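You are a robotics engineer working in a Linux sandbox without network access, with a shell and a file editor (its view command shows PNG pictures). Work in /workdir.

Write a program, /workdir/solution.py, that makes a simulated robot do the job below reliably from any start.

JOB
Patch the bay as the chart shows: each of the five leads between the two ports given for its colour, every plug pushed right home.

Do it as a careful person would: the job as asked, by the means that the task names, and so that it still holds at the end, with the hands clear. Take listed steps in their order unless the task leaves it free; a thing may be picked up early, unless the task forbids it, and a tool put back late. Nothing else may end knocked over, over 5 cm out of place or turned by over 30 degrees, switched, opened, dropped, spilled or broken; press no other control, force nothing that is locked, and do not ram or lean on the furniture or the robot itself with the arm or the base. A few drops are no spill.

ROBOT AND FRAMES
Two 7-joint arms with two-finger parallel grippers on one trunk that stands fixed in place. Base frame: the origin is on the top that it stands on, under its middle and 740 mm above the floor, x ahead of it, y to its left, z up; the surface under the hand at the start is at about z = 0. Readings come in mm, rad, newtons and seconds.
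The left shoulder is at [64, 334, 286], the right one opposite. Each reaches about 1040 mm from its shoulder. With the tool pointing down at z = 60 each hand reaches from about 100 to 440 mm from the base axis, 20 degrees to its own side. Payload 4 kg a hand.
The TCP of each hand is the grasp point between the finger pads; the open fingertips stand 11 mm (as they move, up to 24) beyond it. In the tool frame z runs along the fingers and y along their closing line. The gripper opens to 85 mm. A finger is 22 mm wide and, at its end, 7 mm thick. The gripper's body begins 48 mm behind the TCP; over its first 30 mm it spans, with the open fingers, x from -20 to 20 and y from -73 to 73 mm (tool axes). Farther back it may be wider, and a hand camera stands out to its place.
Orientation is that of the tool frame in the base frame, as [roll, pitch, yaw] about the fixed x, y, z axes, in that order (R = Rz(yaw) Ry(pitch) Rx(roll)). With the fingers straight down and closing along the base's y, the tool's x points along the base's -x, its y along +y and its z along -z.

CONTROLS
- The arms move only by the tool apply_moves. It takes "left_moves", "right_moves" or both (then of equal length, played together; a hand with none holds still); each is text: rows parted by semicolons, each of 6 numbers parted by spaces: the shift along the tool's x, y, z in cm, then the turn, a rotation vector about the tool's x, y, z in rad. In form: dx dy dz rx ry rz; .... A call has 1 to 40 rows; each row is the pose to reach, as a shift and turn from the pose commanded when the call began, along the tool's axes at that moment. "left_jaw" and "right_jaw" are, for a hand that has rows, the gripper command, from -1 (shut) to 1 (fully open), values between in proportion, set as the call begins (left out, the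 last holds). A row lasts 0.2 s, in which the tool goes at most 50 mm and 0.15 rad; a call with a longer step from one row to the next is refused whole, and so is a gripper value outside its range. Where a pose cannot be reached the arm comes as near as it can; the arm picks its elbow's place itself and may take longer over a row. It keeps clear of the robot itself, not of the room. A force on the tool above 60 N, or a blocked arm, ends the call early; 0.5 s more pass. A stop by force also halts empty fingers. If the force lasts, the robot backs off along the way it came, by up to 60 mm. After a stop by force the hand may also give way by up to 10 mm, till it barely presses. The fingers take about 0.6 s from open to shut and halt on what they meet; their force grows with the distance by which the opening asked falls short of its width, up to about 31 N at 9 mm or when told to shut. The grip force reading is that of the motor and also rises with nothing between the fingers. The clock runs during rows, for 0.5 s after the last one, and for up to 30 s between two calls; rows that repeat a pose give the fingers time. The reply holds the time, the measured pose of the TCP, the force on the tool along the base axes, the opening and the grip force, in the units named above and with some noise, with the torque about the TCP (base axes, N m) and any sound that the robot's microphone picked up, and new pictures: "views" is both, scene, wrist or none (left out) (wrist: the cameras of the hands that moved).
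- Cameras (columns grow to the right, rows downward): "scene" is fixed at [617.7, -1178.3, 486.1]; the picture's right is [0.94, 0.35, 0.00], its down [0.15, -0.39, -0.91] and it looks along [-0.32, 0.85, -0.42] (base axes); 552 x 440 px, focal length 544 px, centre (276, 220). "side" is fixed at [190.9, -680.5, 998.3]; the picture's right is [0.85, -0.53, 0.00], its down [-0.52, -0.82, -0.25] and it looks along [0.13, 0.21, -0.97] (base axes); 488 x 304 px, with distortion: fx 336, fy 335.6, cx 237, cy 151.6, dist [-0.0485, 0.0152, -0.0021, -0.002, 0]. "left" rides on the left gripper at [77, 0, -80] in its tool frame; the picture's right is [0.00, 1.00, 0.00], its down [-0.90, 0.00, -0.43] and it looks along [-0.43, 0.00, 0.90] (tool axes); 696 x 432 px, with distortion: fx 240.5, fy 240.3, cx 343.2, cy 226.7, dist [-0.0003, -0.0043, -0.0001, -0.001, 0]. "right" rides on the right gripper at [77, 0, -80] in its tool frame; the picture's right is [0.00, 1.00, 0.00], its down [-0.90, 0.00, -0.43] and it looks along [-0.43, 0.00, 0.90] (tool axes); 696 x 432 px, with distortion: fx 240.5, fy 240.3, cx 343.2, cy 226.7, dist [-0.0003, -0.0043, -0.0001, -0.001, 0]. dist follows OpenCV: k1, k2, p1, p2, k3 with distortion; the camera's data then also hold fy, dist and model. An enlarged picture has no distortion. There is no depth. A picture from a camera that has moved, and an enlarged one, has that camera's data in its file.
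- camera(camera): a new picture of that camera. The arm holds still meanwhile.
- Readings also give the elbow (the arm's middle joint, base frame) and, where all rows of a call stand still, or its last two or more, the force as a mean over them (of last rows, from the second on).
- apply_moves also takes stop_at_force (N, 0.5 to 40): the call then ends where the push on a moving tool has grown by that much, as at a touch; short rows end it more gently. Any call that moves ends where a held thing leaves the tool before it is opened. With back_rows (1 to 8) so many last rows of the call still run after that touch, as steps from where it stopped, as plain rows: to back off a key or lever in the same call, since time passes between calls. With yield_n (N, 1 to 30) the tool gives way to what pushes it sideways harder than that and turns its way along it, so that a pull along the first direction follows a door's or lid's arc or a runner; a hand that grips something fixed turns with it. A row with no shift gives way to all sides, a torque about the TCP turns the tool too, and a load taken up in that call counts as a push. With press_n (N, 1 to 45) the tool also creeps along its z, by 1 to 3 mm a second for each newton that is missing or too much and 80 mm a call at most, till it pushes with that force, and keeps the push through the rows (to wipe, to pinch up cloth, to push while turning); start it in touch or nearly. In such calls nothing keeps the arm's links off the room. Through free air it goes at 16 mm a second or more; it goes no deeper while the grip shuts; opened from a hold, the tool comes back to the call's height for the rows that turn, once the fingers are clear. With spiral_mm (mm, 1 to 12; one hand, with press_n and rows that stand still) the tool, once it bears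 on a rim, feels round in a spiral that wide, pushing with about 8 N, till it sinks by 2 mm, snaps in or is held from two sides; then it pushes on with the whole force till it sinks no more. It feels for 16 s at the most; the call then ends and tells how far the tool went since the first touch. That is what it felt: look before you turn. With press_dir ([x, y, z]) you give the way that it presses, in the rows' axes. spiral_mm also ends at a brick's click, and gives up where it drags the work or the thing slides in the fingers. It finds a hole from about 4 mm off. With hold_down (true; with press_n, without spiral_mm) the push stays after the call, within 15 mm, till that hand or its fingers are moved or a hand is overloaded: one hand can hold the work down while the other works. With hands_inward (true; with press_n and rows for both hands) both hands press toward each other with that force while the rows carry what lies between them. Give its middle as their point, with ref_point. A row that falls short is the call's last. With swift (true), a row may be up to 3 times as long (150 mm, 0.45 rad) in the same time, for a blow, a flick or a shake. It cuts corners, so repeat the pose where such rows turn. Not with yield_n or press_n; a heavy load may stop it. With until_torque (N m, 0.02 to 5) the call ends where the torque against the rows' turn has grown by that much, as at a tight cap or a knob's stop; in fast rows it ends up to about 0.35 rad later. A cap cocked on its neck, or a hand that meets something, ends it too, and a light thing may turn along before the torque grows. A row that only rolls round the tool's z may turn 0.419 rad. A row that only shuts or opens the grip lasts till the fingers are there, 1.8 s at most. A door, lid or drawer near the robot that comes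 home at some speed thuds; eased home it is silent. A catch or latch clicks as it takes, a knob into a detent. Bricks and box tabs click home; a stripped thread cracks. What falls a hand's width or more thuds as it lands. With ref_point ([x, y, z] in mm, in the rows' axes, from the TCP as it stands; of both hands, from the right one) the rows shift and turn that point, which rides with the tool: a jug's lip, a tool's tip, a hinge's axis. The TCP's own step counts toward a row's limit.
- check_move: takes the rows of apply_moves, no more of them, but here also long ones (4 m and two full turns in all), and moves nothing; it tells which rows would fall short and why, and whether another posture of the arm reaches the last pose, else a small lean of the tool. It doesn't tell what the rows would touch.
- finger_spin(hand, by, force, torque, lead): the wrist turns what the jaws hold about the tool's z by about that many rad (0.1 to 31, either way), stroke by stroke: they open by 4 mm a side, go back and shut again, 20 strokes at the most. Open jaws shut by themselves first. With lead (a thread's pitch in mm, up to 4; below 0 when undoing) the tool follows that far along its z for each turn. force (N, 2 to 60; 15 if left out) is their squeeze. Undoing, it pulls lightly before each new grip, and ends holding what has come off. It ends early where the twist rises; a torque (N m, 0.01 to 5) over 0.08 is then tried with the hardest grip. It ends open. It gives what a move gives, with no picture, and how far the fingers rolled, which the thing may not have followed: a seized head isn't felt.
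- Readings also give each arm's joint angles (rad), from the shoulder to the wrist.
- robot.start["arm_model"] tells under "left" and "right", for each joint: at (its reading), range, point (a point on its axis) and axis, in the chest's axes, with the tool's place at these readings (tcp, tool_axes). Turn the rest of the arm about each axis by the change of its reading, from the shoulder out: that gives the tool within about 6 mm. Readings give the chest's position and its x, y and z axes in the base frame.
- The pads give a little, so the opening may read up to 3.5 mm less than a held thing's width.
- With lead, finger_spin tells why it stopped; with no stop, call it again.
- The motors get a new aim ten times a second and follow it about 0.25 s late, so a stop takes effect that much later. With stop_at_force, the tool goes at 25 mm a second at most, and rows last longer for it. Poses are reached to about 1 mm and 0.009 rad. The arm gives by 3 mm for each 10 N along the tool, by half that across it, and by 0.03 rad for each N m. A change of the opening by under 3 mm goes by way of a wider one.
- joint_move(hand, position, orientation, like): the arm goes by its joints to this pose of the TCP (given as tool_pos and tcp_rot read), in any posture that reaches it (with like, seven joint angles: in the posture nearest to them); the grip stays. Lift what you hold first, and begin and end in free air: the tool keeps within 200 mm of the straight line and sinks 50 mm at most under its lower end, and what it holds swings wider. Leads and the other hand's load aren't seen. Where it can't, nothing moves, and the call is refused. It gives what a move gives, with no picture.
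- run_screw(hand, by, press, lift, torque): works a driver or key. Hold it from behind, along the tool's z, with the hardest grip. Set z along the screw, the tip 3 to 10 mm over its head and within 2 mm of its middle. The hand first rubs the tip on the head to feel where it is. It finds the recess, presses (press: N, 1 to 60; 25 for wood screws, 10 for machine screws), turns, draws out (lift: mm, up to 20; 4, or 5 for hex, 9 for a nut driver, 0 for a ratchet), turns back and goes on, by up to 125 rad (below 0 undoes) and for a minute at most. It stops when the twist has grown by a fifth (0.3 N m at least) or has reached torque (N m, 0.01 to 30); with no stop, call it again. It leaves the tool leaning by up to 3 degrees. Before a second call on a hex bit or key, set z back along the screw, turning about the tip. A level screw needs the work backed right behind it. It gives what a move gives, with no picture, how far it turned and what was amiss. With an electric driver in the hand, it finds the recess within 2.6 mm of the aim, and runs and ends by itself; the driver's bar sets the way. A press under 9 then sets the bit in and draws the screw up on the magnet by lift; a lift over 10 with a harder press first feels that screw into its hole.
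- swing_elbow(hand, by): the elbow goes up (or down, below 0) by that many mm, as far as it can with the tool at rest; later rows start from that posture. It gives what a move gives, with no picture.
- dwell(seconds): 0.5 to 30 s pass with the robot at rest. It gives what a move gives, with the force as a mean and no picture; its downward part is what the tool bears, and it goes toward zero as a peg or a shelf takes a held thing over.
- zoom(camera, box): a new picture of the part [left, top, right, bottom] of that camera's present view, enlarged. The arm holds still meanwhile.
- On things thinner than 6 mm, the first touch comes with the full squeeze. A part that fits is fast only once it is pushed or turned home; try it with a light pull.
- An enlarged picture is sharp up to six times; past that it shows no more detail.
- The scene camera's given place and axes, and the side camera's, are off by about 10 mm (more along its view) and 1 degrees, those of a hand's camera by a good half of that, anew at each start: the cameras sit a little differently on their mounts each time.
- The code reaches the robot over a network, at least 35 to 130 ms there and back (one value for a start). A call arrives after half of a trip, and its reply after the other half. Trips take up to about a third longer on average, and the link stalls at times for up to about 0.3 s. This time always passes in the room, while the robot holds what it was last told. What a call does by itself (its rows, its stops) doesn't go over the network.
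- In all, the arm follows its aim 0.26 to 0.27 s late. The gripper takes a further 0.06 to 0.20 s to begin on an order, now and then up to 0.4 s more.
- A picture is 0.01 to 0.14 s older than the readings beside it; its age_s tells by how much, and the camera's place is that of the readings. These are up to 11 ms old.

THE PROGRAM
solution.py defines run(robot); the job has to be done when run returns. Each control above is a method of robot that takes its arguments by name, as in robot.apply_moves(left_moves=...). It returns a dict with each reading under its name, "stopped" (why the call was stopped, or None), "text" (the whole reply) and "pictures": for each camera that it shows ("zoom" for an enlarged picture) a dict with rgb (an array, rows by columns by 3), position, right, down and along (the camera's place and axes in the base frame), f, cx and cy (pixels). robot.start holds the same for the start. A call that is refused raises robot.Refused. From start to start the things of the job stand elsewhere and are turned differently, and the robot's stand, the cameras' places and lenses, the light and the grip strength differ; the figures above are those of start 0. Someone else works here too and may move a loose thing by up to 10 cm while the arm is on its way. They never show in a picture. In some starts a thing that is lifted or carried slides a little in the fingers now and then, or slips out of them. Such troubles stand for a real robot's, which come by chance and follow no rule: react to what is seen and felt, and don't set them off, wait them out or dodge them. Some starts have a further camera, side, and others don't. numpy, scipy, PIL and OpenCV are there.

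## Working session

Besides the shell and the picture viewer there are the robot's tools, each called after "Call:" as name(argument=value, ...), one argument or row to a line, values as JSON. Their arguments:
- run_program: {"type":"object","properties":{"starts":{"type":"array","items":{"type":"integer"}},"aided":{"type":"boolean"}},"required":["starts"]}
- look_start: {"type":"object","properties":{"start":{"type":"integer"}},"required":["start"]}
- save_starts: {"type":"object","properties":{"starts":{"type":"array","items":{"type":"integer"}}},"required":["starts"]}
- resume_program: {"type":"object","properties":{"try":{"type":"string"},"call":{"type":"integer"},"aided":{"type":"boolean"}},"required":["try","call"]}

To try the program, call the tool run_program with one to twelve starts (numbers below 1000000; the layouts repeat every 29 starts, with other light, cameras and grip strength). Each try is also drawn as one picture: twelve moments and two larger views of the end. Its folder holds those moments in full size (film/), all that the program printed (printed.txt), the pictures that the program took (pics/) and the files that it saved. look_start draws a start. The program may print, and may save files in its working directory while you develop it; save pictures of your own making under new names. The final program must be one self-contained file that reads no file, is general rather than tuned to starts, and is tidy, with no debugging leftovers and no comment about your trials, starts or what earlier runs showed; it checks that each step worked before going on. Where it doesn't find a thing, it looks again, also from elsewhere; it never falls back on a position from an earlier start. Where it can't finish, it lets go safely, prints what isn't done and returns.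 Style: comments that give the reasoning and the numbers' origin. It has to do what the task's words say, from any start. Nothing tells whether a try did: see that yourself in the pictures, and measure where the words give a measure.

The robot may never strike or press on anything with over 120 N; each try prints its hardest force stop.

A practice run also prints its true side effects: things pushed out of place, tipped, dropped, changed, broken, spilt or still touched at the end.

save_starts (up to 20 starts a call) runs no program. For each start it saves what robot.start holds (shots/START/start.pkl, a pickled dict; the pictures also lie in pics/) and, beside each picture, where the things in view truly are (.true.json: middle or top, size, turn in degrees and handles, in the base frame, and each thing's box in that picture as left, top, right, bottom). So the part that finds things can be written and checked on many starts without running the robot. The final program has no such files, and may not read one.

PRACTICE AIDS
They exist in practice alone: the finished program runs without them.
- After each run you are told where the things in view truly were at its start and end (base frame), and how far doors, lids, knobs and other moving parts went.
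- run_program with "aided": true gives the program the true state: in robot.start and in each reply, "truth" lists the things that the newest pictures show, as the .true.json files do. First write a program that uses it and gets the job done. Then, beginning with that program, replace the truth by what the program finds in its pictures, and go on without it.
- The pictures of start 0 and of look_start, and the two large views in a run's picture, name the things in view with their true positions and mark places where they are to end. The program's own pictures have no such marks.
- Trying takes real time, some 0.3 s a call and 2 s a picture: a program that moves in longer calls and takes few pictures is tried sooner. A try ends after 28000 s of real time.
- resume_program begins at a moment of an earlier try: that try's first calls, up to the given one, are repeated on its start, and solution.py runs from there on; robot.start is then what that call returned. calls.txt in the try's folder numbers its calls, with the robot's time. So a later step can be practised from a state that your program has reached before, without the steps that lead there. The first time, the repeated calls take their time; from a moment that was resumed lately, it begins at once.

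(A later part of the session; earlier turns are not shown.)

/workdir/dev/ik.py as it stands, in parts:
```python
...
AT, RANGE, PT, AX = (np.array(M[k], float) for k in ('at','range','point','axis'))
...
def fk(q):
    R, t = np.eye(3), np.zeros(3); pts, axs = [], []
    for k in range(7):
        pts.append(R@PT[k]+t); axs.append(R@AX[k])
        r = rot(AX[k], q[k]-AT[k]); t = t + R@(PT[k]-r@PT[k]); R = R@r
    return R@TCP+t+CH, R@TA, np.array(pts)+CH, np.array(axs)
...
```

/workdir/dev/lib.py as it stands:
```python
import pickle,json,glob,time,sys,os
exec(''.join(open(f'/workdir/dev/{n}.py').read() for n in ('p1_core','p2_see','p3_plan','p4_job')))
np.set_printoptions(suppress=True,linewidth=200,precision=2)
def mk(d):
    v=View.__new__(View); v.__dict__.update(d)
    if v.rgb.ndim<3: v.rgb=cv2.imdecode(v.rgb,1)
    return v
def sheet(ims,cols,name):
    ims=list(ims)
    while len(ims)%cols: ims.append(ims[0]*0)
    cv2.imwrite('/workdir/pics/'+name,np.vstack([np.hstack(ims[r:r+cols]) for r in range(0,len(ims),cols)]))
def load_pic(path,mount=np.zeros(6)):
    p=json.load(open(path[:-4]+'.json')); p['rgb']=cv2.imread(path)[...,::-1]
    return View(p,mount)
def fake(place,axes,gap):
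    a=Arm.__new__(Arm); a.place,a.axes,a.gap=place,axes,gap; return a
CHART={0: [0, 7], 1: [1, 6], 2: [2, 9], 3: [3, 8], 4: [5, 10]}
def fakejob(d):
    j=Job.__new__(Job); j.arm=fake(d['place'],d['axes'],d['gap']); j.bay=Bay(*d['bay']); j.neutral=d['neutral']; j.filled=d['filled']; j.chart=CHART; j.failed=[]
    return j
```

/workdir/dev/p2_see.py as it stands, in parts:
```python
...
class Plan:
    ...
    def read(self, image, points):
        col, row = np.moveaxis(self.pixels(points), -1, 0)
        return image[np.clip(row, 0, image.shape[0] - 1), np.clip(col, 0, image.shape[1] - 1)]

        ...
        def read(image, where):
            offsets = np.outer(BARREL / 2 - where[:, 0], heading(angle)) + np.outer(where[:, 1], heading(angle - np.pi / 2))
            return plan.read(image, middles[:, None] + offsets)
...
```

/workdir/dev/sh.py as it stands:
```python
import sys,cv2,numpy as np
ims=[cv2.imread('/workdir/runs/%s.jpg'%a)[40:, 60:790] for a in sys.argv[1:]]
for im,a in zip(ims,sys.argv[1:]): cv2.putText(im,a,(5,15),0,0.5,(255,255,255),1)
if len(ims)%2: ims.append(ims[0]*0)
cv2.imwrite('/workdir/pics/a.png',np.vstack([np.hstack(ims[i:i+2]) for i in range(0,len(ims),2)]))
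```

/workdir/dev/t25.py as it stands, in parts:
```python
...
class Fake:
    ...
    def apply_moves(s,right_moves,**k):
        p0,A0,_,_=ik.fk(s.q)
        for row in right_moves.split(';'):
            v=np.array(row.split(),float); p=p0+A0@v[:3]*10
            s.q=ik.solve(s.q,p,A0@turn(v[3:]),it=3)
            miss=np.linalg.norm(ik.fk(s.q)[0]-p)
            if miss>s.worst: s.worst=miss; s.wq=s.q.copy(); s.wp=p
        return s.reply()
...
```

```bash
cd /workdir; python - <<'E'
import re
s=open('dev/t25.py').read()
s=s.replace("miss=np.linalg.norm(ik.fk(s.q)[0]-p)\n","miss=np.linalg.norm(ik.fk(s.q)[0]-p)+(20 if np.min(np.r_[s.q-ik.RANGE[:,0],ik.RANGE[:,1]-s.q][[0,1,2,4,5,6,7,8,9,11,12,13]])<0.03 else 0)\n")
open('dev/t25.py','w').write(s)
E
time python dev/t25.py 300
```

```text
real [ 200. -128.    7.] 33 0.08 [  84. -235.    0.] 2 miss 21 at [  84. -170.  450.] r 377 [-0.38  0.36  0.43  1.01 -0.24  2.04 -1.63]
real [237. -90.   7.] 9 0.08 [  47. -277.    0.] 2 miss 20 at [ 186. -124.  450.] r 488 [-0.24  0.55  0.71  0.72 -0.47  2.02 -1.52]
real [-175. -166.    7.] 58 0.33 [ 120. -235.    0.] 3 miss 22 at [ -39. -168.  450.] r 261 [ 0.01  0.13  0.75  1.38 -0.28  2.04 -1.13]
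real [-321.   38.    7.] 15 0.08 [ 120. -235.    0.] 3 miss 22 at [-320.   37.  245.] r 290 [ 1.76 -0.06  0.8   2.12  0.03  0.99 -3.05]
real [ -62. -159.    7.] 0 0.08 [  60. -223.    0.] 1 miss 22 at [  60. -158.  450.] r 387 [-0.35  0.37  0.43  0.99 -0.26  2.04 -1.66]
real [ 233. -119.    7.] -34 0.08 [  84. -235.    0.] 2 miss 20 at [ 158. -145.  450.] r 485 [-0.25  0.56  0.85  0.75 -0.54  2.02 -1.83]
real [ 179. -172.    7.] 66 0.08 [ 168. -223.    0.] 4 miss 20 at [ 181. -173.  450.] r 501 [-0.47  0.59  0.43  0.6  -0.3   2.03 -0.46]
real [-340.   22.    7.] 7 0.08 [ 120. -235.    0.] 3 miss 20 at [-340.   21.  280.] r 287 [ 1.18 -0.09  0.39  2.03  0.03  1.11 -3.05]
real [-261.  -94.    7.] 26 -0.3 [ 120. -235.    0.] 3 miss 20 at [ 120. -170.  450.] r 443 [ 2.22 -0.53  2.12  0.94  0.73  2.04 -2.14]
real [-190. -158.    7.] 8 -0.29 [-120. -235.    0.] 10 miss 20 at [-189. -152.  450.] r 179 [ 1.31 -0.26  0.84  1.58  0.26  2.03 -2.6 ]
real [-151. -142.    6.] 17 -0.39 [-132. -223.    0.] 10 miss 20 at [-151. -133.  450.] r 180 [ 1.06 -0.13  0.66  1.57  0.26  2.03 -2.39]
real [ 204. -159.    7.] 22 0.08 [  84. -235.    0.] 2 miss 21 at [  84. -170.  450.] r 375 [-0.38  0.36  0.47  1.02 -0.25  2.04 -1.62]
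real [ 207. -150.    7.] 9 0.08 [  84. -235.    0.] 2 miss 21 at [  84. -170.  450.] r 375 [-0.37  0.36  0.48  1.02 -0.26  2.04 -1.62]
real [-112. -110.    7.] 45 0.2 [  48. -235.    0.] 1 miss 34 at [  48. -170.  450.] r 360 [-1.16  0.51 -0.9   1.04  0.02  2.04 -2.08]
real [-104. -210.    7.] 92 0.2 [  48. -235.    0.] 1 miss 35 at [  48. -170.  450.] r 360 [-1.16  0.51 -0.9   1.04  0.02  2.04 -2.08]
real [-103. -208.    7.] 65 0.2 [  48. -235.    0.] 1 miss 34 at [  48. -170.  450.] r 360 [-1.16  0.51 -0.9   1.04  0.02  2.04 -2.08]
real [-110. -204.    8.] 70 0.2 [  48. -235.    0.] 1 miss 37 at [  48. -170.  450.] r 360 [-1.18  0.5  -0.91  1.06  0.02  2.02 -2.08]
real [ 169. -144.    7.] -19 0.08 [  84. -235.    0.] 2 miss 20 at [  84. -170.  450.] r 395 [-0.23  0.4   0.69  0.98 -0.33  2.04 -1.52]
real [ 181. -106.    7.] 25 0.08 [  11. -277.    0.] 2 miss 20 at [ 148. -128.  450.] r 508 [-0.33  0.6   0.66  0.63 -0.47  2.03 -1.28]
real [-92. -55.   7.] 10 0.08 [ 168. -223.    0.] 4 miss 20 at [ 168. -158.  450.] r 521 [-0.29  0.63  0.99  0.66 -0.68  2.02 -1.47]
real [-327.   -8.    7.] 6 0.0 [ 120. -235.    0.] 3 miss 21 at [-327.   -8.  228.] r 249 [ 1.68 -0.09  0.91  2.19  0.09  1.01 -3.04]
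real [-173. -126.    7.] 5 -0.3 [ -84. -235.    0.] 10 miss 20 at [ -84. -170.  450.] r 231 [ 1.5  -0.37  1.07  1.54  0.47  2.04 -2.65]
real [ 210. -106.    7.] -8 0.08 [  84. -235.    0.] 2 miss 20 at [  84. -170.  450.] r 393 [-0.21  0.4   0.74  1.   -0.34  2.04 -1.5 ]
real [ -87. -159.    7.] 47 0.2 [  60. -223.    0.] 1 miss 29 at [  60. -158.  450.] r 359 [-1.15  0.51 -0.91  1.03 -0.01  2.03 -2.16]
real [ -98. -162.    8.] 26 0.2 [  60. -223.    0.] 1 miss 28 at [  60. -158.  450.] r 359 [-1.16  0.52 -0.94  1.03  0.01  2.04 -2.18]
real [ -93. -167.    7.] 63 0.2 [  48. -235.    0.] 1 miss 30 at [  48. -170.  450.] r 344 [-1.24  0.5  -1.01  1.09  0.01  2.02 -2.17]
real [ -87. -166.    7.] 102 0.2 [  60. -223.    0.] 1 miss 28 at [  60. -158.  450.] r 359 [-1.16  0.53 -0.95  1.03  0.01  2.04 -2.19]
real [ -82. -163.    7.] 131 0.08 [  60. -223.    0.] 1 miss 25 at [  60. -158.  450.] r 359 [-0.84  0.38 -0.42  1.03 -0.05  2.04 -1.97]
real [ 195. -156.    7.] -1 0.08 [ 154. -199.    0.] 2 miss 26 at [ 154. -134.  450.] r 456 [-0.61  0.51 -0.09  0.75 -0.1   2.03 -1.88]
real [-66. -96.   7.] 8 0.08 [  60. -223.    0.] 1 miss 28 at [  60. -158.  450.] r 340 [-0.83  0.34 -0.39  1.1  -0.09  2.03 -1.97]
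real [ -70. -100.    7.] 0 0.0 [  60. -223.    0.] 1 miss 21 at [  60. -158.  450.] r 340 [ 0.11  0.33  0.96  1.15 -0.28  2.03 -1.6 ]
real [-153. -150.    7.] 28 -0.39 [-132. -223.    0.] 10 miss 20 at [-155. -141.  450.] r 171 [ 1.19 -0.16  0.6   1.6   0.27  2.04 -2.39]
real [216. -92.   7.] -7 0.08 [  96. -223.    0.] 2 miss 21 at [  96. -158.  450.] r 374 [-0.24  0.35  0.57  1.04 -0.3   2.04 -1.66]
real [ 185. -127.    7.] 11 0.08 [  84. -235.    0.] 2 miss 20 at [  84. -170.  450.] r 398 [-0.27  0.4   0.64  0.97 -0.32  2.04 -1.52]
real [-61. -85.   8.] -48 0.08 [  84. -235.    0.] 2 miss 21 at [-62. -86. 245.] r 292 [ 1.08 -0.09  1.22  2.11  0.08  0.99 -3.03]
real [-203. -142.    7.] 20 -0.3 [-120. -235.    0.] 10 miss 20 at [-120. -170.  450.] r 227 [ 1.47 -0.29  1.12  1.52  0.39  2.02 -2.71]
real [-328.    5.    7.] 7 0.08 [ 120. -235.    0.] 3 miss 22 at [-328.    4.  245.] r 291 [ 1.66 -0.06  0.91  2.11  0.04  0.99 -3.05]
rand [ 20. -71.   7.] 95 0.2 [-131. -258.    0.] 10 miss 20 at [ 24. -71. 450.] r 404 [-0.15  0.39  0.35  0.94 -0.2   2.02 -0.33]
rand [ 106. -200.    7.] 104 0.08 [  54. -219.    0.] 1 miss 25 at [  57. -157.  449.] r 354 [-0.83  0.36 -0.4   1.05 -0.04  2.04 -1.83]
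rand [ 157. -219.    7.] 5 0.08 [  96. -222.    0.] 2 miss 20 at [  96. -157.  450.] r 391 [-0.14  0.39  0.75  1.01 -0.35  2.03 -1.58]
rand [ 142. -135.    7.] -5 0.08 [  80. -223.    0.] 1 miss 28 at [  80. -158.  450.] r 393 [-0.74  0.42 -0.27  0.95 -0.05  2.03 -1.85]
rand [ 168. -220.    7.] 12 0.08 [  24. -215.    0.] 1 miss 30 at [  24. -150.  450.] r 308 [-1.07  0.35 -0.73  1.18 -0.03  2.04 -2.04]
rand [122. -74.   7.] -36 -0.1 [  88. -236.    0.] 2 miss 21 at [123. -73. 450.] r 502 [-0.09  0.61  0.78  0.64 -0.39  2.03 -2.35]
rand [  62. -146.    7.] -29 0.08 [  52. -203.    0.] 1 miss 25 at [  52. -138.  450.] r 375 [-0.57  0.36 -0.04  1.02 -0.14  2.02 -1.81]
rand [  3. -96.   7.] -42 0.08 [  74. -257.    0.] 2 miss 21 at [  74. -192.  450.] r 362 [-0.27  0.34  0.66  1.08 -0.28  2.04 -1.51]
rand [ -5. -62.   7.] -25 0.08 [  46. -270.    0.] 1 miss 30 at [  46. -205.  450.] r 313 [-0.85  0.27 -0.23  1.19 -0.1   2.03 -1.8 ]
rand [ -63. -159.    7.] 43 0.2 [  43. -235.    0.] 1 miss 24 at [  43. -170.  450.] r 367 [-0.93  0.4  -0.4   1.02 -0.14  2.03 -1.87]
rand [ 162. -206.    7.] 74 0.2 [-132. -194.    0.] 10 miss 25 at [ 123. -196.  450.] r 469 [-0.75  0.54 -0.05  0.7  -0.09  2.04 -0.57]
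rand [ 167. -111.    7.] -4 0.08 [  45. -243.    0.] 1 miss 21 at [  45. -178.  450.] r 367 [-0.28  0.34  0.57  1.06 -0.27  2.04 -1.58]
rand [ -50. -217.    7.] 30 0.08 [  95. -253.    0.] 2 miss 20 at [  95. -188.  450.] r 404 [-0.21  0.42  0.89  1.   -0.4   2.01 -1.45]
rand [ -79. -200.    7.] 68 0.2 [  76. -252.    0.] 2 miss 20 at [  76. -187.  450.] r 424 [-0.31  0.45  0.81  0.95 -0.52  2.04 -1.44]
rand [ -48. -191.    7.] 82 0.08 [ 144. -210.    0.] 2 miss 29 at [ 144. -145.  450.] r 440 [-0.76  0.51 -0.29  0.8  -0.01  2.04 -1.9 ]
rand [ 211. -108.    7.] 126 0.2 [ -53. -242.    0.] 11 miss 22 at [ 125. -130.  450.] r 485 [-0.49  0.55  0.13  0.66 -0.15  2.02 -0.31]
rand [ -40. -126.    7.] 72 0.2 [  80. -203.    0.] 2 miss 21 at [  80. -138.  450.] r 411 [-0.51  0.42  0.29  0.92 -0.35  2.04 -1.71]
rand [ -17. -181.    7.] -16 0.2 [  89. -236.    0.] 1 miss 44 at [  89. -171.  450.] r 400 [-1.08  0.55 -0.78  0.95  0.02  2.04 -2.03]
rand [-158. -109.    7.] 100 0.08 [  90. -207.    0.] 1 miss 20 at [  90. -142.  450.] r 439 [-0.25  0.48  0.73  0.86 -0.42  2.04 -1.6 ]
rand [ 201. -164.    7.] -29 0.2 [  84. -230.    0.] 2 miss 20 at [  84. -165.  450.] r 437 [-0.36  0.46  0.68  0.9  -0.5   2.03 -1.51]
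rand [  13. -170.    7.] 61 0.2 [ 105. -241.    0.] 2 miss 20 at [ 105. -176.  450.] r 437 [-0.37  0.46  0.74  0.91 -0.52  2.03 -1.54]
rand [173. -70.   7.] -10 0.2 [  38. -218.    0.] 1 miss 30 at [  38. -153.  450.] r 337 [-1.2   0.54 -1.09  1.1   0.02  2.03 -2.26]
rand [-116.  -71.    7.] 24 0.08 [  60. -216.    0.] 1 miss 31 at [  60. -151.  450.] r 373 [-0.84  0.4  -0.45  1.02 -0.02  2.02 -1.93]
rand [ -81. -108.    7.] 32 0.08 [ 162. -261.    0.] 4 miss 20 at [ 162. -196.  450.] r 509 [-0.36  0.61  0.94  0.68 -0.62  2.02 -1.41]
rand [ 59. -78.   7.] -28 0.2 [  62. -211.    0.] 1 miss 22 at [  62. -146.  450.] r 420 [-0.59  0.44  0.15  0.89 -0.31  2.03 -1.74]
rand [ 141. -153.    7.] 107 0.08 [  58. -240.    0.] 2 miss 20 at [ 142. -153.  450.] r 497 [-0.5   0.58  0.14  0.6  -0.07  2.03  0.12]
rand [ -85. -166.    7.] 34 0.2 [ 104. -209.    0.] 2 miss 20 at [ 104. -144.  450.] r 461 [-0.41  0.51  0.53  0.79 -0.48  2.04 -1.63]
rand [ 179. -217.    7.] -58 -0.1 [  76. -230.    0.] 2 miss 20 at [ 181. -216.  450.] r 510 [-0.32  0.64  1.01  0.63 -0.56  2.04 -2.41]
rand [ 11. -67.   7.] 76 0.08 [  77. -204.    0.] 2 miss 20 at [  77. -139.  450.] r 363 [-0.04  0.34  0.8   1.1  -0.35  2.04 -1.65]
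rand [ 30. -64.   7.] 20 0.2 [ 108. -215.    0.] 2 miss 27 at [ 108. -150.  450.] r 407 [-0.95  0.51 -0.59  0.9  -0.05  2.03 -2.03]
rand [ 159. -175.    7.] -31 0.2 [  31. -232.    0.] 1 miss 22 at [  31. -167.  450.] r 383 [-0.76  0.39 -0.05  0.98 -0.22  2.04 -1.73]
rand [ -66. -105.    7.] 53 0.2 [  69. -187.    0.] 1 miss 35 at [  69. -122.  450.] r 392 [-1.01  0.56 -0.87  0.95  0.02  2.04 -2.18]
rand [228. -84.   7.] 58 0.08 [  31. -214.    0.] 1 miss 26 at [ 110. -123.  450.] r 435 [-0.59  0.48 -0.19  0.82 -0.01  2.02 -1.48]
rand [-80. -84.   7.] -60 -0.1 [ 153. -192.    0.] 2 miss 20 at [ 153. -127.  450.] r 504 [-0.15  0.64  0.97  0.64 -0.47  2.04 -1.58]
rand [ 192. -205.    7.] -42 0.08 [  52. -202.    0.] 1 miss 24 at [  52. -137.  450.] r 356 [-0.63  0.35 -0.16  1.05 -0.14  2.04 -1.93]
rand [-31. -86.   7.] -10 0.08 [-218. -217.    0.] 8 miss 20 at [-218. -152.  450.] r 130 [ 0.86 -0.5   0.18  1.73  0.08  1.82 -3.04]
rand [ 169. -142.    7.] 81 0.08 [ 110. -248.    0.] 4 miss 20 at [ 170. -142.  450.] r 497 [-0.41  0.58  0.37  0.61 -0.24  2.03 -0.28]
rand [ 149. -153.    7.] 120 0.08 [  54. -222.    0.] 1 miss 38 at [  86. -155.  450.] r 367 [-0.61  0.37 -0.12  1.05 -0.    2.04 -1.14]
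rand [ 153. -150.    7.] 45 0.2 [  86. -228.    0.] 2 miss 20 at [ 132. -156.  450.] r 510 [-0.49  0.6   0.54  0.61 -0.52  2.04 -1.07]Traceback (most recent call last):
  File "/workdir/dev/t25.py", line 54, in <module>
    try: j.carry(Grip(0,place,(place,axes),22,[(place+UP*7,axes)]),port,bay.point(*land)); ok=r.worst<15
         ~~~~~~~^^^^^^^^^^^^^^^^^^^^^^^^^^^^^^^^^^^^^^^^^^^^^^^^^^^^^^^^^^^^^^^^^^^^^^^^^
  File "<string>", line 1294, in carry
  File "<string>", line 1214, in lead_through
AttributeError: 'Job' object has no attribute 'failed'

real	0m19.952s
user	0m20.050s
sys	0m0.056s
```

```bash
cd /workdir; grep -E "^(CHOOSE|EXAMINE|GRIP|LIFT|>>)" runs/019_start152/log.txt | cut -c1-200 | sed -n '58,150p'
```

```text
GRIP none
EXAMINE red [ -18.5 -140.6    7.5] hd 94 pitch 0.01 sc 0.80 path 232
GRIP none
GRIP [ -89.6 -175.8    7. ] hd 145 tilt 0.20 roll 0.00 gap 22.0 cost 1.1 draw [[-80.0, -161.0, 81.0], [9.0, -234.0, 85.0], [14.0, -233.0, 30.0]]
>> moving a red plug into the open
CHOOSE red ['red [ -21.5 -135.7    7. ] hd 75 pitch 0.00 sc 1.35', 'red [  -0.9 -245.1    7. ] hd 135 pitch 0.00 sc 1.45'] 6
EXAMINE red [ -15.2 -134.9    7.2] hd 68 pitch 0.01 sc 0.72 path 188
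GRIP none
EXAMINE red [   0.7 -245.8    7.4] hd 139 pitch -0.01 sc 0.92 path 232
GRIP none
GRIP [  10.7 -234.1    7. ] hd 138 tilt 0.08 roll 0.00 gap 22.0 cost 1.5 draw [[21.0, -223.0, 80.0], [7.0, -246.0, 84.0], [11.0, -245.0, 29.0]]
>> moving a red plug into the open
CHOOSE red ['red [   0.7 -244.5    7. ] hd 165 pitch 0.00 sc 1.46', 'red [ -19.9 -133.     7. ] hd 69 pitch 0.00 sc 1.38'] 7
EXAMINE red [   2.2 -242.6    7.5] hd 166 pitch -0.01 sc 0.92 path 232
GRIP none
EXAMINE red [ -15.3 -133.4    6.9] hd 67 pitch 0.01 sc 0.69 path 232
GRIP none
GRIP [   4.7 -229.     7. ] hd 164 tilt 0.08 roll -0.00 gap 22.0 cost 2.6 draw [[9.0, -214.0, 80.0], [19.0, -246.0, 84.0], [23.0, -245.0, 29.0]]
>> moving a red plug into the open
CHOOSE red ['red [ -16.2 -134.4    7. ] hd 63 pitch 0.00 sc 1.25', 'red [   6.9 -255.8    7. ] hd 129 pitch 0.00 sc 1.50'] 8
EXAMINE red [ -16.  -134.7    7.2] hd 61 pitch 0.01 sc 0.73 path 212
GRIP none
EXAMINE red [   8.3 -256.9    7.4] hd 134 pitch -0.00 sc 0.92 path 232
GRIP none
GRIP [  19.2 -245.6    7. ] hd 133 tilt 0.08 roll 0.00 gap 22.0 cost 2.4 draw [[30.0, -235.0, 80.0], [19.0, -258.0, 84.0], [23.0, -257.0, 29.0]]
>> moving a red plug into the open
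CHOOSE red ['red [ -15.2 -134.4    7. ] hd 63 pitch 0.00 sc 1.25', 'red [  13.8 -263.3    7. ] hd 147 pitch 0.00 sc 1.49'] 9
EXAMINE red [ -15.2 -134.3    7.1] hd 61 pitch 0.01 sc 0.73 path 212
GRIP none
EXAMINE red [  15.8 -263.8    7.4] hd 154 pitch -0.01 sc 0.91 path 232
GRIP none
GRIP [  22.5 -249.8    7. ] hd 152 tilt 0.08 roll 0.00 gap 22.0 cost 1.5 draw [[30.0, -236.0, 80.0], [31.0, -258.0, 84.0], [35.0, -257.0, 29.0]]
>> moving a red plug into the open
CHOOSE yellow ['yellow [ 194.8 -131.     7. ] hd -3 pitch 0.00 sc 1.48', 'yellow [ 240.8 -133.     7. ] hd -3 pitch 0.00 sc 1.50'] 0
EXAMINE yellow [ 195.3 -131.6    6.9] hd -1 pitch 0.00 sc 0.92 path 192
GRIP [ 194.7 -155.6    6.9] hd -1 tilt 0.08 roll -0.00 gap 22.0 cost 1.1 draw [[195.0, -157.0, 32.0]]
LIFT
>> yellow plug put into port 2
CHOOSE yellow ['yellow [ 122.4 -196.5    7. ] hd -75 pitch 0.00 sc 1.39'] 0
EXAMINE yellow [ 122.4 -200.8    7.1] hd -80 pitch -0.01 sc 0.93 path 232
GRIP [  98.7 -204.9    7.3] hd -74 tilt 0.08 roll -0.00 gap 25.05125912185009 cost 1.1 draw [[97.0, -205.0, 32.0]]
>> yellow plug put into port 7
CHOOSE red ['red [ -20.9 -134.     7. ] hd 69 pitch 0.00 sc 1.18', 'red [  22.4 -259.2    7. ] hd 153 pitch 0.00 sc 1.50'] 10
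EXAMINE red [ -19.8 -131.8    7. ] hd 62 pitch 0.00 sc 0.26 path 192
GRIP none
EXAMINE red [  23.  -259.1    7.5] hd 155 pitch -0.01 sc 0.93 path 208
GRIP none
GRIP [  29.1 -244.7    7. ] hd 152 tilt 0.08 roll -0.00 gap 22.0 cost 0.6 draw [[36.0, -231.0, 80.0], [31.0, -258.0, 84.0], [35.0, -257.0, 29.0]]
>> moving a red plug into the open
CHOOSE red ['red [ -17.2 -132.4    7. ] hd 63 pitch 0.00 sc 1.16', 'red [  20.8 -258.3    7. ] hd 147 pitch 0.00 sc 1.50'] 11
EXAMINE red [ -19.8 -131.7    7. ] hd 62 pitch 0.00 sc 0.26 path 216
GRIP none
EXAMINE red [  21.3 -259.1    7.5] hd 150 pitch -0.01 sc 0.92 path 208
GRIP none
GRIP [  29.5 -244.8    7. ] hd 152 tilt 0.08 roll 0.00 gap 22.0 cost 1.5 draw [[37.0, -231.0, 80.0], [31.0, -258.0, 84.0], [35.0, -257.0, 29.0]]
>> moving a red plug into the open
CHOOSE red ['red [ -16.9 -136.     7. ] hd 69 pitch 0.00 sc 0.94', 'red [  27.1 -267.1    7. ] hd 135 pitch 0.00 sc 1.50'] 12
EXAMINE red [ -15.3 -134.4    7.3] hd 63 pitch 0.00 sc 0.53 path 196
GRIP none
EXAMINE red [  28.1 -268.5    6.8] hd 139 pitch 0.00 sc 0.92 path 220
GRIP none
GRIP [  38.7 -256.1    7. ] hd 139 tilt 0.08 roll 0.00 gap 22.0 cost 0.5 draw [[47.0, -247.0, 80.0], [43.0, -258.0, 84.0], [47.0, -257.0, 29.0]]
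>> moving a red plug into the open
CHOOSE red ['red [  -9.3 -133.8    7. ] hd 57 pitch 0.00 sc 0.95', 'red [  24.8 -259.3    7. ] hd 147 pitch 0.00 sc 1.50'] 13
EXAMINE red [ -15.2 -134.2    7.3] hd 63 pitch 0.00 sc 0.61 path 224
GRIP none
EXAMINE red [  26.6 -261.     7.5] hd 157 pitch -0.00 sc 0.91 path 224
GRIP none
GRIP [  33.5 -245.8    7. ] hd 155 tilt 0.08 roll 0.00 gap 22.0 cost 0.5 draw [[40.0, -232.0, 80.0], [43.0, -258.0, 84.0], [47.0, -257.0, 29.0]]
>> moving a red plug into the open
CHOOSE red ['red [ -23.9 -133.     7. ] hd 69 pitch 0.00 sc 1.28', 'red [  28.4 -264.2    7. ] hd 153 pitch 0.00 sc 1.50'] 14
EXAMINE red [ -18.6 -133.     7. ] hd 63 pitch 0.00 sc 0.26 path 196
GRIP none
EXAMINE red [  29.1 -263.     7.5] hd 152 pitch -0.01 sc 0.93 path 232
GRIP none
GRIP [  35.6 -249.9    7. ] hd 152 tilt 0.08 roll -0.00 gap 22.0 cost 1.6 draw [[43.0, -236.0, 80.0], [43.0, -258.0, 84.0], [47.0, -257.0, 29.0]]
>> moving a red plug into the open
CHOOSE red ['red [ -23.9 -133.     7. ] hd 69 pitch 0.00 sc 1.27', 'red [  19.4 -259.2    7. ] hd 153 pitch 0.00 sc 1.49'] 15
EXAMINE red [ -20.3 -132.7    7. ] hd 64 pitch 0.00 sc 0.23 path 184
GRIP none
EXAMINE red [  20.5 -258.     7.4] hd 151 pitch -0.01 sc 0.93 path 232
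GRIP none
GRIP [  46.6 -209.9    7. ] hd -29 tilt 0.08 roll 0.00 gap 13.0 cost 2.6 draw [[28.0, -242.0, 168.0], [180.0, -225.0, 178.0], [218.0, -232.0, 35.0]]
>> moving a red plug into the open
CHOOSE red ['red [ -19.9 -135.     7. ] hd 69 pitch 0.00 sc 1.19', 'red [ 198.2 -232.6    7. ] hd -117 pitch 0.00 sc 1.45'] 16
EXAMINE red [ -16.1 -137.5    6.9] hd 68 pitch 0.00 sc 0.51 path 232
GRIP none
EXAMINE red [ 195.  -231.4    7.4] hd -115 pitch -0.00 sc 0.91 path 232
GRIP [ 173.3 -221.2    7.5] hd -84 tilt 0.08 roll 0.00 gap 37.400000000000006 cost 1.1 draw [[172.0, -221.0, 31.0]]
LIFT
>> red plug put into port 8
CHOOSE red ['red [-186.3 -195.4    7. ] hd 51 pitch 0.00 sc 1.50'] 0
EXAMINE red [-187.1 -195.3    6.6] hd 53 pitch 0.00 sc 0.93 path 232
```

```bash
cd /workdir; grep -E "^(CAL|CHOOSE|EXAMINE|GRIP|LIFT|FAR|SLIP|>>|MAP.*survey)" runs/019_start156/log.txt | grep -v chart | cut -c1-330 | sed -n '1,75p'
```

```text
CAL [ 455.8 -354.   -41.3] [ 5.1 -1.  -3.2  4.8 -9.4 -4.5]
MAP 1 survey red [ -88.3 -100.4    7. ] hd -13 pitch 0.00 sc 1.50; red [-128.3  -88.4    7. ] hd -13 pitch 0.00 sc 1.50; yellow [224.7 -95.3   7. ] hd 11 pitch 0.00 sc 1.49; yellow [ 179.7 -105.3    7. ] hd 11 pitch 0.00 sc 1.48; green [-260.7  -75.4    7. ] hd 23 pitch 0.00 sc 1.50; green [-220.7  -71.4    7. ] hd 23 pitch 0.00
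CHOOSE blue ['blue [ 69.7 -99.4   7. ] hd -13 pitch 0.00 sc 1.40', 'blue [ 114.7 -108.4    7. ] hd -13 pitch 0.00 sc 1.44'] 0
EXAMINE blue [ 68.8 -99.7   6.7] hd -10 pitch 0.00 sc 0.93 path 52
GRIP [  64.5 -123.3    6.7] hd -10 tilt 0.08 roll -0.00 gap 22.0 cost 1.1 draw [[64.0, -125.0, 32.0]]
FAR [ 168. -223.    0.] cost 1.9
>> blue plug put into port 4
MAP 5 survey red [-128.3  -87.4    7. ] hd -13 pitch 0.00 sc 1.49; red [-87.3 -99.4   7. ] hd -13 pitch 0.00 sc 1.02; yellow [224.7 -95.3   7. ] hd 11 pitch 0.00 sc 1.49; yellow [ 178.7 -103.3    7. ] hd 11 pitch 0.00 sc 1.49; green [-260.7  -74.4    7. ] hd 23 pitch 0.00 sc 1.50; green [-220.7  -70.4    7. ] hd 23 pitch 0.00 sc
CHOOSE blue ['blue [ 120.9 -106.2    7. ] hd -55 pitch 0.00 sc 1.41'] 0
EXAMINE blue [ 120.3 -107.4    6.8] hd -57 pitch -0.00 sc 0.96 path 232
GRIP [ 100.2 -120.5    6.8] hd -57 tilt 0.08 roll 0.00 gap 22.0 cost 1.1 draw [[99.0, -121.0, 32.0]]
>> blue plug put into port 9
MAP 9 survey red [-129.3  -87.4    7. ] hd -13 pitch 0.00 sc 1.47; red [ -88.3 -100.4    7. ] hd -13 pitch 0.00 sc 1.38; yellow [ 178.7 -104.3    7. ] hd 11 pitch 0.00 sc 1.49; yellow [223.7 -95.3   7. ] hd 11 pitch 0.00 sc 1.48; green [-261.7  -74.4    7. ] hd 23 pitch 0.00 sc 1.50; green [-220.7  -71.4    7. ] hd 23 pitch 0.00
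CHOOSE purple ['purple [-42.8 -71.    7. ] hd -1 pitch 0.00 sc 1.49', 'purple [  3.2 -72.    7. ] hd -1 pitch 0.00 sc 1.50'] 0
EXAMINE purple [  3.8 -72.1   6.9] hd -1 pitch 0.00 sc 0.93 path 232
GRIP [  3.2 -96.1   6.9] hd -1 tilt 0.08 roll 0.00 gap 22.0 cost 1.1 draw [[3.0, -98.0, 32.0]]
FAR [ -84. -235.    0.] cost 1.8
LIFT
>> purple plug put into port 11
MAP 13 survey red [-109.8  -99.     7. ] hd -1 pitch 0.00 sc 1.50; red [-132.   -86.1    7. ] hd -7 pitch 0.00 sc 1.50; yellow [224.7 -95.3   7. ] hd 11 pitch 0.00 sc 1.48; yellow [ 180.7 -108.3    7. ] hd 11 pitch 0.00 sc 0.94; green [-260.7  -74.4    7. ] hd 23 pitch 0.00 sc 1.50; green [-220.7  -70.4    7. ] hd 23 pitch 0.00 
CHOOSE purple ['purple [ -60.9 -240.6    7. ] hd 95 pitch 0.00 sc 1.50'] 0
EXAMINE purple [ -60.5 -242.2    6.9] hd 98 pitch 0.00 sc 0.91 path 232
GRIP [ -36.7 -238.8    6.8] hd 98 tilt 0.08 roll 0.00 gap 22.0 cost 1.1 draw [[-35.0, -239.0, 32.0]]
>> purple plug put into port 6
MAP 17 survey red [-109.8 -100.     7. ] hd -1 pitch 0.00 sc 1.50; red [-132.   -86.1    7. ] hd -7 pitch 0.00 sc 1.50; yellow [224.7 -95.3   7. ] hd 11 pitch 0.00 sc 1.48; yellow [ 178.7 -104.3    7. ] hd 11 pitch 0.00 sc 1.47; green [-260.7  -74.4    7. ] hd 23 pitch 0.00 sc 1.50; green [-220.7  -71.4    7. ] hd 23 pitch 0.00 
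CHOOSE green ['green [-260.7  -74.4    7. ] hd 23 pitch 0.00 sc 1.50', 'green [-220.7  -71.4    7. ] hd 23 pitch 0.00 sc 1.50'] 0
EXAMINE green [-220.   -70.8    6.6] hd 23 pitch 0.00 sc 0.92 path 232
GRIP [-210.7  -93.     6.6] hd 24 tilt -0.10 roll 0.20 gap 22.0 cost 2.8 draw [[-207.0, -89.0, 35.0]]
FAR [ -84. -235.    0.] cost 6.3
LIFT
SLIP at [-206.   -90.7  140.4] gap 0.0
>> TEST slip z140
MAP 20 survey red [-125.5  -85.9    7. ] hd -19 pitch 0.00 sc 1.50; red [-106.   -97.1    7. ] hd -7 pitch 0.00 sc 1.50; yellow [224.7 -94.3   7. ] hd 11 pitch 0.00 sc 1.49; yellow [ 179.7 -104.3    7. ] hd 11 pitch 0.00 sc 1.48; green [-241.1  -56.8    7. ] hd 17 pitch 0.00 sc 1.50; green [-258.3  -71.3    7. ] hd 11 pitch 0.00
CHOOSE red ['red [-125.5  -85.9    7. ] hd -19 pitch 0.00 sc 1.50', 'red [-106.   -97.1    7. ] hd -7 pitch 0.00 sc 1.50'] 0
EXAMINE red [-104.3  -96.9    6.8] hd -9 pitch 0.00 sc 0.96 path 232
GRIP none
EXAMINE red [-125.7  -85.5    6.8] hd -17 pitch 0.00 sc 0.91 path 232
GRIP none
GRIP [-142.2 -139.2    7. ] hd 163 tilt 0.20 roll -0.00 gap 13.0 cost 2.0 draw [[-146.0, -153.0, 97.0], [-12.0, -241.0, 107.0], [-26.0, -250.0, 36.0]]
>> moving a red plug into the open
MAP 24 survey red [  20.9 -230.4    7. ] hd -85 pitch 0.00 sc 1.49; red [ -97.  -102.1    7. ] hd -7 pitch 0.00 sc 1.46; yellow [ 178.7 -103.3    7. ] hd 11 pitch 0.00 sc 1.44; yellow [223.7 -94.3   7. ] hd 11 pitch 0.00 sc 1.44; green [-241.3  -62.2    7. ] hd 29 pitch 0.00 sc 1.48; green [-257.7  -75.4    7. ] hd 23 pitch 0.00
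CHOOSE red ['red [ -97.  -102.1    7. ] hd -7 pitch 0.00 sc 1.46', 'red [  20.9 -230.4    7. ] hd -85 pitch 0.00 sc 1.49'] 1
EXAMINE red [ -97.9 -101.4    6.8] hd -4 pitch 0.00 sc 0.93 path 204
GRIP [ -99.5 -125.3    6.8] hd -4 tilt -0.10 roll -0.00 gap 22.0 cost 1.6 draw [[-99.0, -123.0, 32.0]]
FAR [  60. -223.    0.] cost 2.3
LIFT
>> red plug put into port 1
MAP 28 survey red [  29.9 -231.     7. ] hd -97 pitch 0.00 sc 1.50; yellow [224.7 -95.3   7. ] hd 11 pitch 0.00 sc 1.49; yellow [ 178.7 -103.3    7. ] hd 11 pitch 0.00 sc 1.48; green [-260.5  -72.5    7. ] hd 47 pitch 0.00 sc 1.50; green [-269.4  -99.9    7. ] hd 65 pitch 0.00 sc 1.49
CHOOSE red ['red [  29.9 -231.     7. ] hd -97 pitch 0.00 sc 1.50'] 0
EXAMINE red [  30.9 -231.6    6.7] hd -97 pitch 0.00 sc 0.96 path 232
GRIP [   7.  -228.6    6.6] hd -82 tilt 0.08 roll 0.00 gap 29.178447156027026 cost 1.1 draw [[6.0, -229.0, 32.0]]
>> red plug put into port 8
MAP 32 survey yellow [224.7 -95.3   7. ] hd 11 pitch 0.00 sc 1.49; yellow [ 178.7 -104.3    7. ] hd 11 pitch 0.00 sc 1.48; green [-260.5  -72.5    7. ] hd 47 pitch 0.00 sc 1.50; green [-270.4  -99.9    7. ] hd 65 pitch 0.00 sc 1.49
CHOOSE yellow ['yellow [ 178.7 -104.3    7. ] hd 11 pitch 0.00 sc 1.48', 'yellow [224.7 -95.3   7. ] hd 11 pitch 0.00 sc 1.49'] 0
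EXAMINE yellow [ 180.4 -103.2    7. ] hd 11 pitch 0.00 sc 0.92 path 232
GRIP [ 184.9 -126.8    7. ] hd 11 tilt 0.08 roll -0.00 gap 22.0 cost 1.1 draw [[185.0, -128.0, 32.0]]
FAR [  84. -235.    0.] cost 2.3
LIFT
SLIP at [ -73.1 -106.   208. ] gap 0.0
>> TEST slip z208
MAP 35 survey yellow [  53.9 -221.4    7. ] hd -85 pitch 0.00 sc 1.48; yellow [-52.2 -74.8   7. ] hd -49 pitch 0.00 sc 1.47; green [-259.5  -73.5    7. ] hd 47 pitch 0.00 sc 1.49; green [-269.4  -99.9    7. ] hd 65 pitch 0.00 sc 1.47
CHOOSE yellow ['yellow [-52.2 -74.8   7. ] hd -49 pitch 0.00 sc 1.47', 'yellow [  53.9 -221.4    7. ] hd -85 pitch 0.00 sc 1.48'] 1
EXAMINE yellow [-49.6 -75.3   7.7] hd -48 pitch -0.01 sc 0.81 path 232
GRIP [-60.7 -85.4   7.9] hd -48 tilt 0.08 roll -0.00 gap 22.0 cost 2.0 draw [[-62.0, -86.0, 32.0]]
FAR [  84. -235.    0.] cost 2.3
LIFT
>> yellow plug put into port 2
MAP 39 survey yellow [  52.  -225.2    7. ] hd -91 pitch 0.00 sc 1.49; green [-260.5  -73.5    7. ] hd 47 pitch 0.00 sc 1.50; green [-269.4 -100.9    7. ] hd 65 pitch 0.00 sc 1.48
CHOOSE yellow ['yellow [  52.  -225.2    7. ] hd -91 pitch 0.00 sc 1.49'] 0
EXAMINE yellow [  53.  -226.5    6.8] hd -91 pitch 0.01 sc 0.93 path 232
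GRIP [  29.  -226.1    6.7] hd -81 tilt 0.08 roll 0.00 gap 26.561669379976465 cost 1.1 draw [[28.0, -226.0, 32.0]]
>> yellow plug put into port 7
MAP 43 survey green [-260.5  -72.5    7. ] hd 47 pitch 0.00 sc 1.50; green [-269.4  -99.9    7. ] hd 65 pitch 0.00 sc 1.48
CHOOSE green ['green [-269.4  -99.9    7. ] hd 65 pitch 0.00 sc 1.48', 'green [-260.5  -72.5    7. ] hd 47 pitch 0.00 sc 1.50'] 1
EXAMINE green [-257.2  -73.     6.5] hd 45 pitch 0.00 sc 0.92 path 232
```

```bash
cd /workdir; grep -E "^(CHOOSE|EXAMINE|GRIP|LIFT|FAR|SLIP|>>|   out of)" runs/019_start156/log.txt | grep -v chart | cut -c1-200 | sed -n '62,90p'; python dev/sh.py 019_start156/s001 019_start156/s024 019_start156/s028 019_start156/s043
```

```text
EXAMINE green [-257.2  -73.     6.5] hd 45 pitch 0.00 sc 0.92 path 232
GRIP none
EXAMINE green [-267.6  -99.8    6.8] hd 64 pitch 0.00 sc 0.92 path 232
GRIP none
GRIP [-225.8 -120.     7. ] hd 64 tilt 0.33 roll 0.21 gap 22.0 cost 14.0 draw [[-202.0, -125.0, 93.0], [11.0, -233.0, 103.0], [24.0, -238.0, 40.0]]
>> moving a green plug into the open
>> the fingers came down on something
CHOOSE green ['green [-270.4  -99.9    7. ] hd 65 pitch 0.00 sc 1.49', 'green [-257.2  -71.2    7. ] hd 41 pitch 0.00 sc 1.50'] 2
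EXAMINE green [-256.8  -72.3    6.6] hd 43 pitch 0.00 sc 0.92 path 216
GRIP none
EXAMINE green [-268.8 -100.     6.7] hd 65 pitch 0.00 sc 0.92 path 208
GRIP none
   out of reach [-246.9  -83.    26.8] wind 0.65 wrist 253
GRIP none
>> there is no room for the fingers on that part of the green lead
CHOOSE green ['green [-270.4  -98.9    7. ] hd 65 pitch 0.00 sc 1.47', 'green [-257.2  -71.2    7. ] hd 41 pitch 0.00 sc 1.50'] 3
EXAMINE green [-256.8  -72.4    6.5] hd 43 pitch 0.00 sc 0.92 path 208
GRIP none
EXAMINE green [-268.7 -100.1    6.7] hd 65 pitch 0.00 sc 0.91 path 204
GRIP none
   out of reach [-262.6  -97.    29.8] wind 1.04 wrist 255
GRIP none
>> there is no room for the fingers on that part of the green lead
CHOOSE green ['green [-269.4  -99.9    7. ] hd 65 pitch 0.00 sc 1.50', 'green [-257.2  -71.2    7. ] hd 41 pitch 0.00 sc 1.50'] 4
EXAMINE green [-257.   -72.5    6.5] hd 43 pitch 0.00 sc 0.93 path 232
GRIP none
EXAMINE green [-268.8 -100.     6.7] hd 65 pitch 0.00 sc 0.92 path 232
GRIP none
GRIP none
```

View /workdir/pics/a.png

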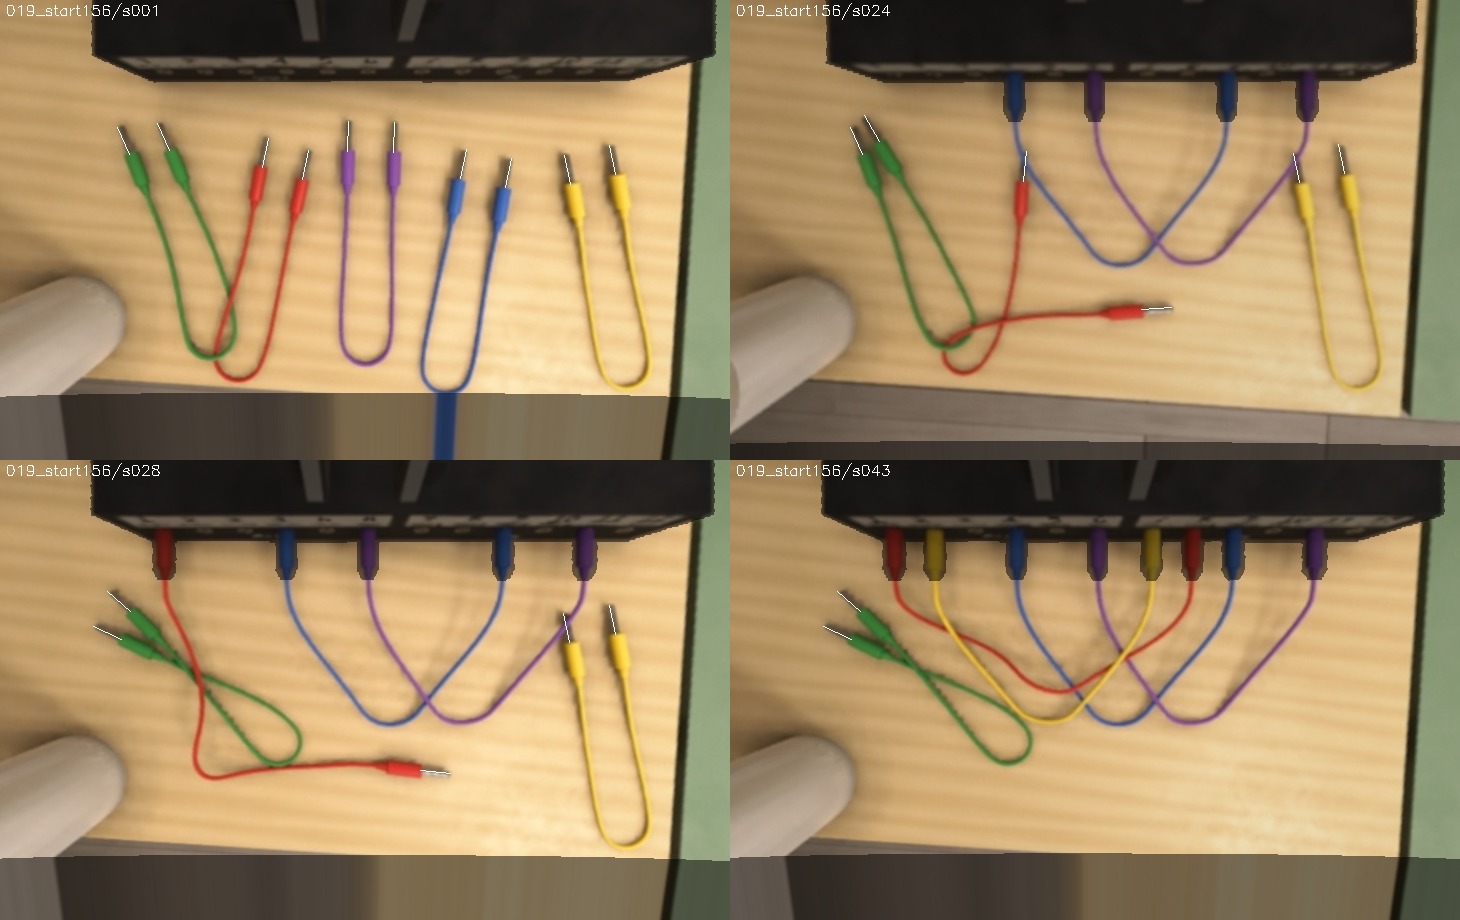

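```bash
cd /workdir; n=$(grep -n "not in port" runs/019_start150/log.txt | head -1 | cut -d: -f1); sed -n "$((n-42)),$((n+12))p" runs/019_start150/log.txt | cut -c1-220
```

```text
   507s let_go/set_gap at [  52.7 -113.6   29.9] F [-0.1 -0.5  0.1] gap 20.3 j7 -1.45 el 51 q2 0.7  
   511s let_go/rise at [  53.9 -115.   124.4] F [ 0.2 -0.5  0.4] gap 20.3 j7 -1.57 el 60 q2 0.5  
   513s look_from/hover at [-36.7 -30.2 271.5] F [0.8 0.1 0.1] gap 21.5 j7 -2.21 el 56 q2 0.4  
MAP 31 survey green [-331.4   16.8    7. ] hd 8 pitch 0.00 sc 1.50; green [-285.4   16.8    7. ] hd 8 pitch 0.00 sc 1.15; blue [ 98.4 -92.    7. ] hd 2 pitch 0.00 sc 1.50; blue [ 52.4 -94.    7. ] hd 2 pitch 0.00 sc 1.45
CHOOSE blue ['blue [ 52.4 -94.    7. ] hd 2 pitch 0.00 sc 1.45', 'blue [ 98.4 -92.    7. ] hd 2 pitch 0.00 sc 1.50'] 1
   516s look_down_on/hover at [ 50.4 -73.8 123.5] F [-0.1 -0.2  0.4] gap 85.0 j7 -2.03 el 82 q2 0.7  
MAP 32 look 
EXAMINE blue [ 48.3 -91.4   8.1] hd 5 pitch -0.01 sc 0.76 path 228
GRIP [  50.2 -115.3    8.3] hd 5 tilt 0.08 roll -0.00 gap 22.0 cost 1.1 draw [[50.0, -117.0, 32.0]]
FAR [ 168. -223.    0.] cost 2.1
LIFT
   519s close_on/hover at [  51.2 -117.   125.4] F [ 0.2 -0.2 -0.1] gap 21.9 j7 -1.50 el 44 q2 0.5  
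   523s pick_up/close_on at [  50.8 -116.5   42.7] F [ 0.6 -0.   0.2] gap 21.9 j7 -1.39 el 36 q2 0.7  
   524s pick_up/close_on at [  49.7 -118.    25. ] F [ 0.1 -0.4  0.7] gap 21.9 j7 -1.37 el 34 q2 0.7 row 1 : asked 
   526s pick_up/close_on at [  50.8 -115.    24.9] F [ 0.4 -0.6  0.6] gap 14.0 j7 -1.39 el 34 q2 0.7  
HELD 33 [-34.3   0.9  16.2] pitch -0.018 yaw 0.008 sc 0.59 tip [ 44.5 -50.   12.8]
   549s lead_through/lead_through at [ 140.1 -148.1  448.5] F [-0.6 -0.2 -0.6] gap 13.9 j7 -1.64 el 38 q2 0.5  
   571s lead_through/lead_through at [-98.5 -78.2  57.9] F [-0.  -0.7  0.1] gap 13.9 j7 -1.88 el 26 q2 0.5  
HELD 34 [-37.7   0.4   6.9] pitch 0.301 yaw 0.001 sc 0.80 tip [-98.9 -11.9  60.7]
   573s aim/aim at [-97.2 -66.5  57.1] F [ 0.1 -0.6 -0.3] gap 13.9 j7 -2.25 el 83 q2 0.6  
   574s aim/aim at [-98.7 -66.1  58. ] F [-0.4 -0.6  0.5] gap 13.9 j7 -2.24 el 83 q2 0.6  
AIM bay shift [-0.1 -0.1  0. ] nuts [[-99.0, 40.0, 66.0]]
   592s plug_in/press at [-97.9 -53.4  57.4] F [-1.4 -8.9  0. ] gap 13.9 j7 -2.25 el 86 q2 0.7  
PRESSED 4 8.0 tip [ 0.3 10.4 -1. ] room 35 -
   609s plug_in/press at [-96.5 -53.3  57.9] F [-1.  -7.3  1. ] gap 13.9 j7 -2.23 el 92 q2 0.7  
PRESSED 4 8.0 tip [ 1.5 10.5 -0.3] room 35 -
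   611s plug_in/set_gap at [-96.5 -53.6  57.8] F [ 0.6 -0.4  0.1] gap 19.1 j7 -2.23 el 92 q2 0.7  
   613s plug_in/set_gap at [-96.5 -53.5  57.7] F [0.3 0.4 0.1] gap 0.0 j7 -2.23 el 92 q2 0.7  
   632s push_home/press at [-97.4 -25.1  59.1] F [ 2.7 -8.4  4.7] gap 0.0 j7 -2.27 el 91 q2 0.7  
PRESSED 4 14.0 tip [ 1.1 38.9  1.4] room 35 -
   634s let_go/set_gap at [-97.4 -24.9  59.1] F [ 0.6 -0.7 -0.7] gap 12.8 j7 -2.26 el 93 q2 0.7  
   635s let_go/rise at [-99.5 -20.3  68.7] F [-0.6 -1.7  2.8] gap 12.8 j7 -2.28 el 88 q2 0.7 row 2 : asked 
   638s let_go/rise at [-100.2  -20.   124.5] F [ 0.9 -0.5  0. ] gap 12.8 j7 -2.31 el 89 q2 0.6  
>> blue plug put into port 4
   640s look_from/hover at [  0.8 -60.6 160.5] F [-0.9 -0.6 -1.2] gap 85.2 j7 -1.54 el 46 q2 0.4  
SIGHT [ 491.1 -381.1  -44.1]
   642s look_down_on/hover at [-97.8  -1.  124. ] F [ 0.3  0.1 -0.5] gap 85.2 j7 -2.31 el 88 q2 0.6  
INSPECT 4 blue [-98.5  -0.   40. ] hd 0 pitch 0.00 sc 0.00 dx 0.0
   644s look_from/hover at [-39.8 -30.2 271.6] F [-1.3  0.4 -0.1] gap 21.9 j7 -2.17 el 68 q2 0.4  
MAP 35 survey green [-331.4   14.8    7. ] hd 8 pitch 0.00 sc 1.50; green [-286.4   19.8    7. ] hd 8 pitch 0.00 sc 1.21; blue [ 142.8 -204.6    7. ] hd -82 pitch 0.00 sc 1.50
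   646s look_down_on/hover at [-97.7   2.1 124.6] F [-0.6 -0.2 -0.1] gap 85.2 j7 -2.32 el 90 q2 0.6  
INSPECT 4 blue [-98.5  -0.   40. ] hd 0 pitch 0.00 sc 0.00 dx 0.0
>> the plug is not in port 4
   648s look_from/hover at [-39.  -31.5 268. ] F [0.3 0.8 0. ] gap 22.3 j7 -2.17 el 70 q2 0.4  
MAP 36 survey green [-331.4   15.8    7. ] hd 8 pitch 0.00 sc 1.50; green [-277.9  -22.5    7. ] hd -166 pitch 0.00 sc 1.19; blue [ 142.8 -204.6    7. ] hd -82 pitch 0.00 sc 1.50; blue [-96.4 -29.2   7. ] hd 8 pitch 0.00
CHOOSE blue ['blue [-96.4 -29.2   7. ] hd 8 pitch 0.00 sc 1.43', 'blue [ 142.8 -204.6    7. ] hd -82 pitch 0.00 sc 1.50'] 0
   650s look_down_on/hover at [-95.7  -7.6 123.4] F [-0.1 -0.8  0.4] gap 85.1 j7 -2.31 el 84 q2 0.6  
MAP 37 look 
EXAMINE blue [-96.3 -31.3   7.2] hd 10 pitch -0.00 sc 0.92 path 232
GRIP [-92.3 -55.    7.2] hd 10 tilt 0.08 roll 0.00 gap 22.0 cost 1.1 draw [[-92.0, -56.0, 32.0]]
FAR [ 168. -223.    0.] cost 2.2
LIFT
   654s close_on/hover at [-91.1 -58.1 126.6] F [ 0.1  0.9 -0.5] gap 22.5 j7 -1.71 el 32 q2 0.3  
   658s pick_up/close_on at [-89.9 -57.4  43.3] F [-0.1 -0.1  0.2] gap 22.5 j7 -1.53 el 25 q2 0.5  
   659s pick_up/close_on at [-92.  -55.8  24.8] F [-0.3  0.4  2. ] gap 22.5 j7 -1.49 el 15 q2 0.6  
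```

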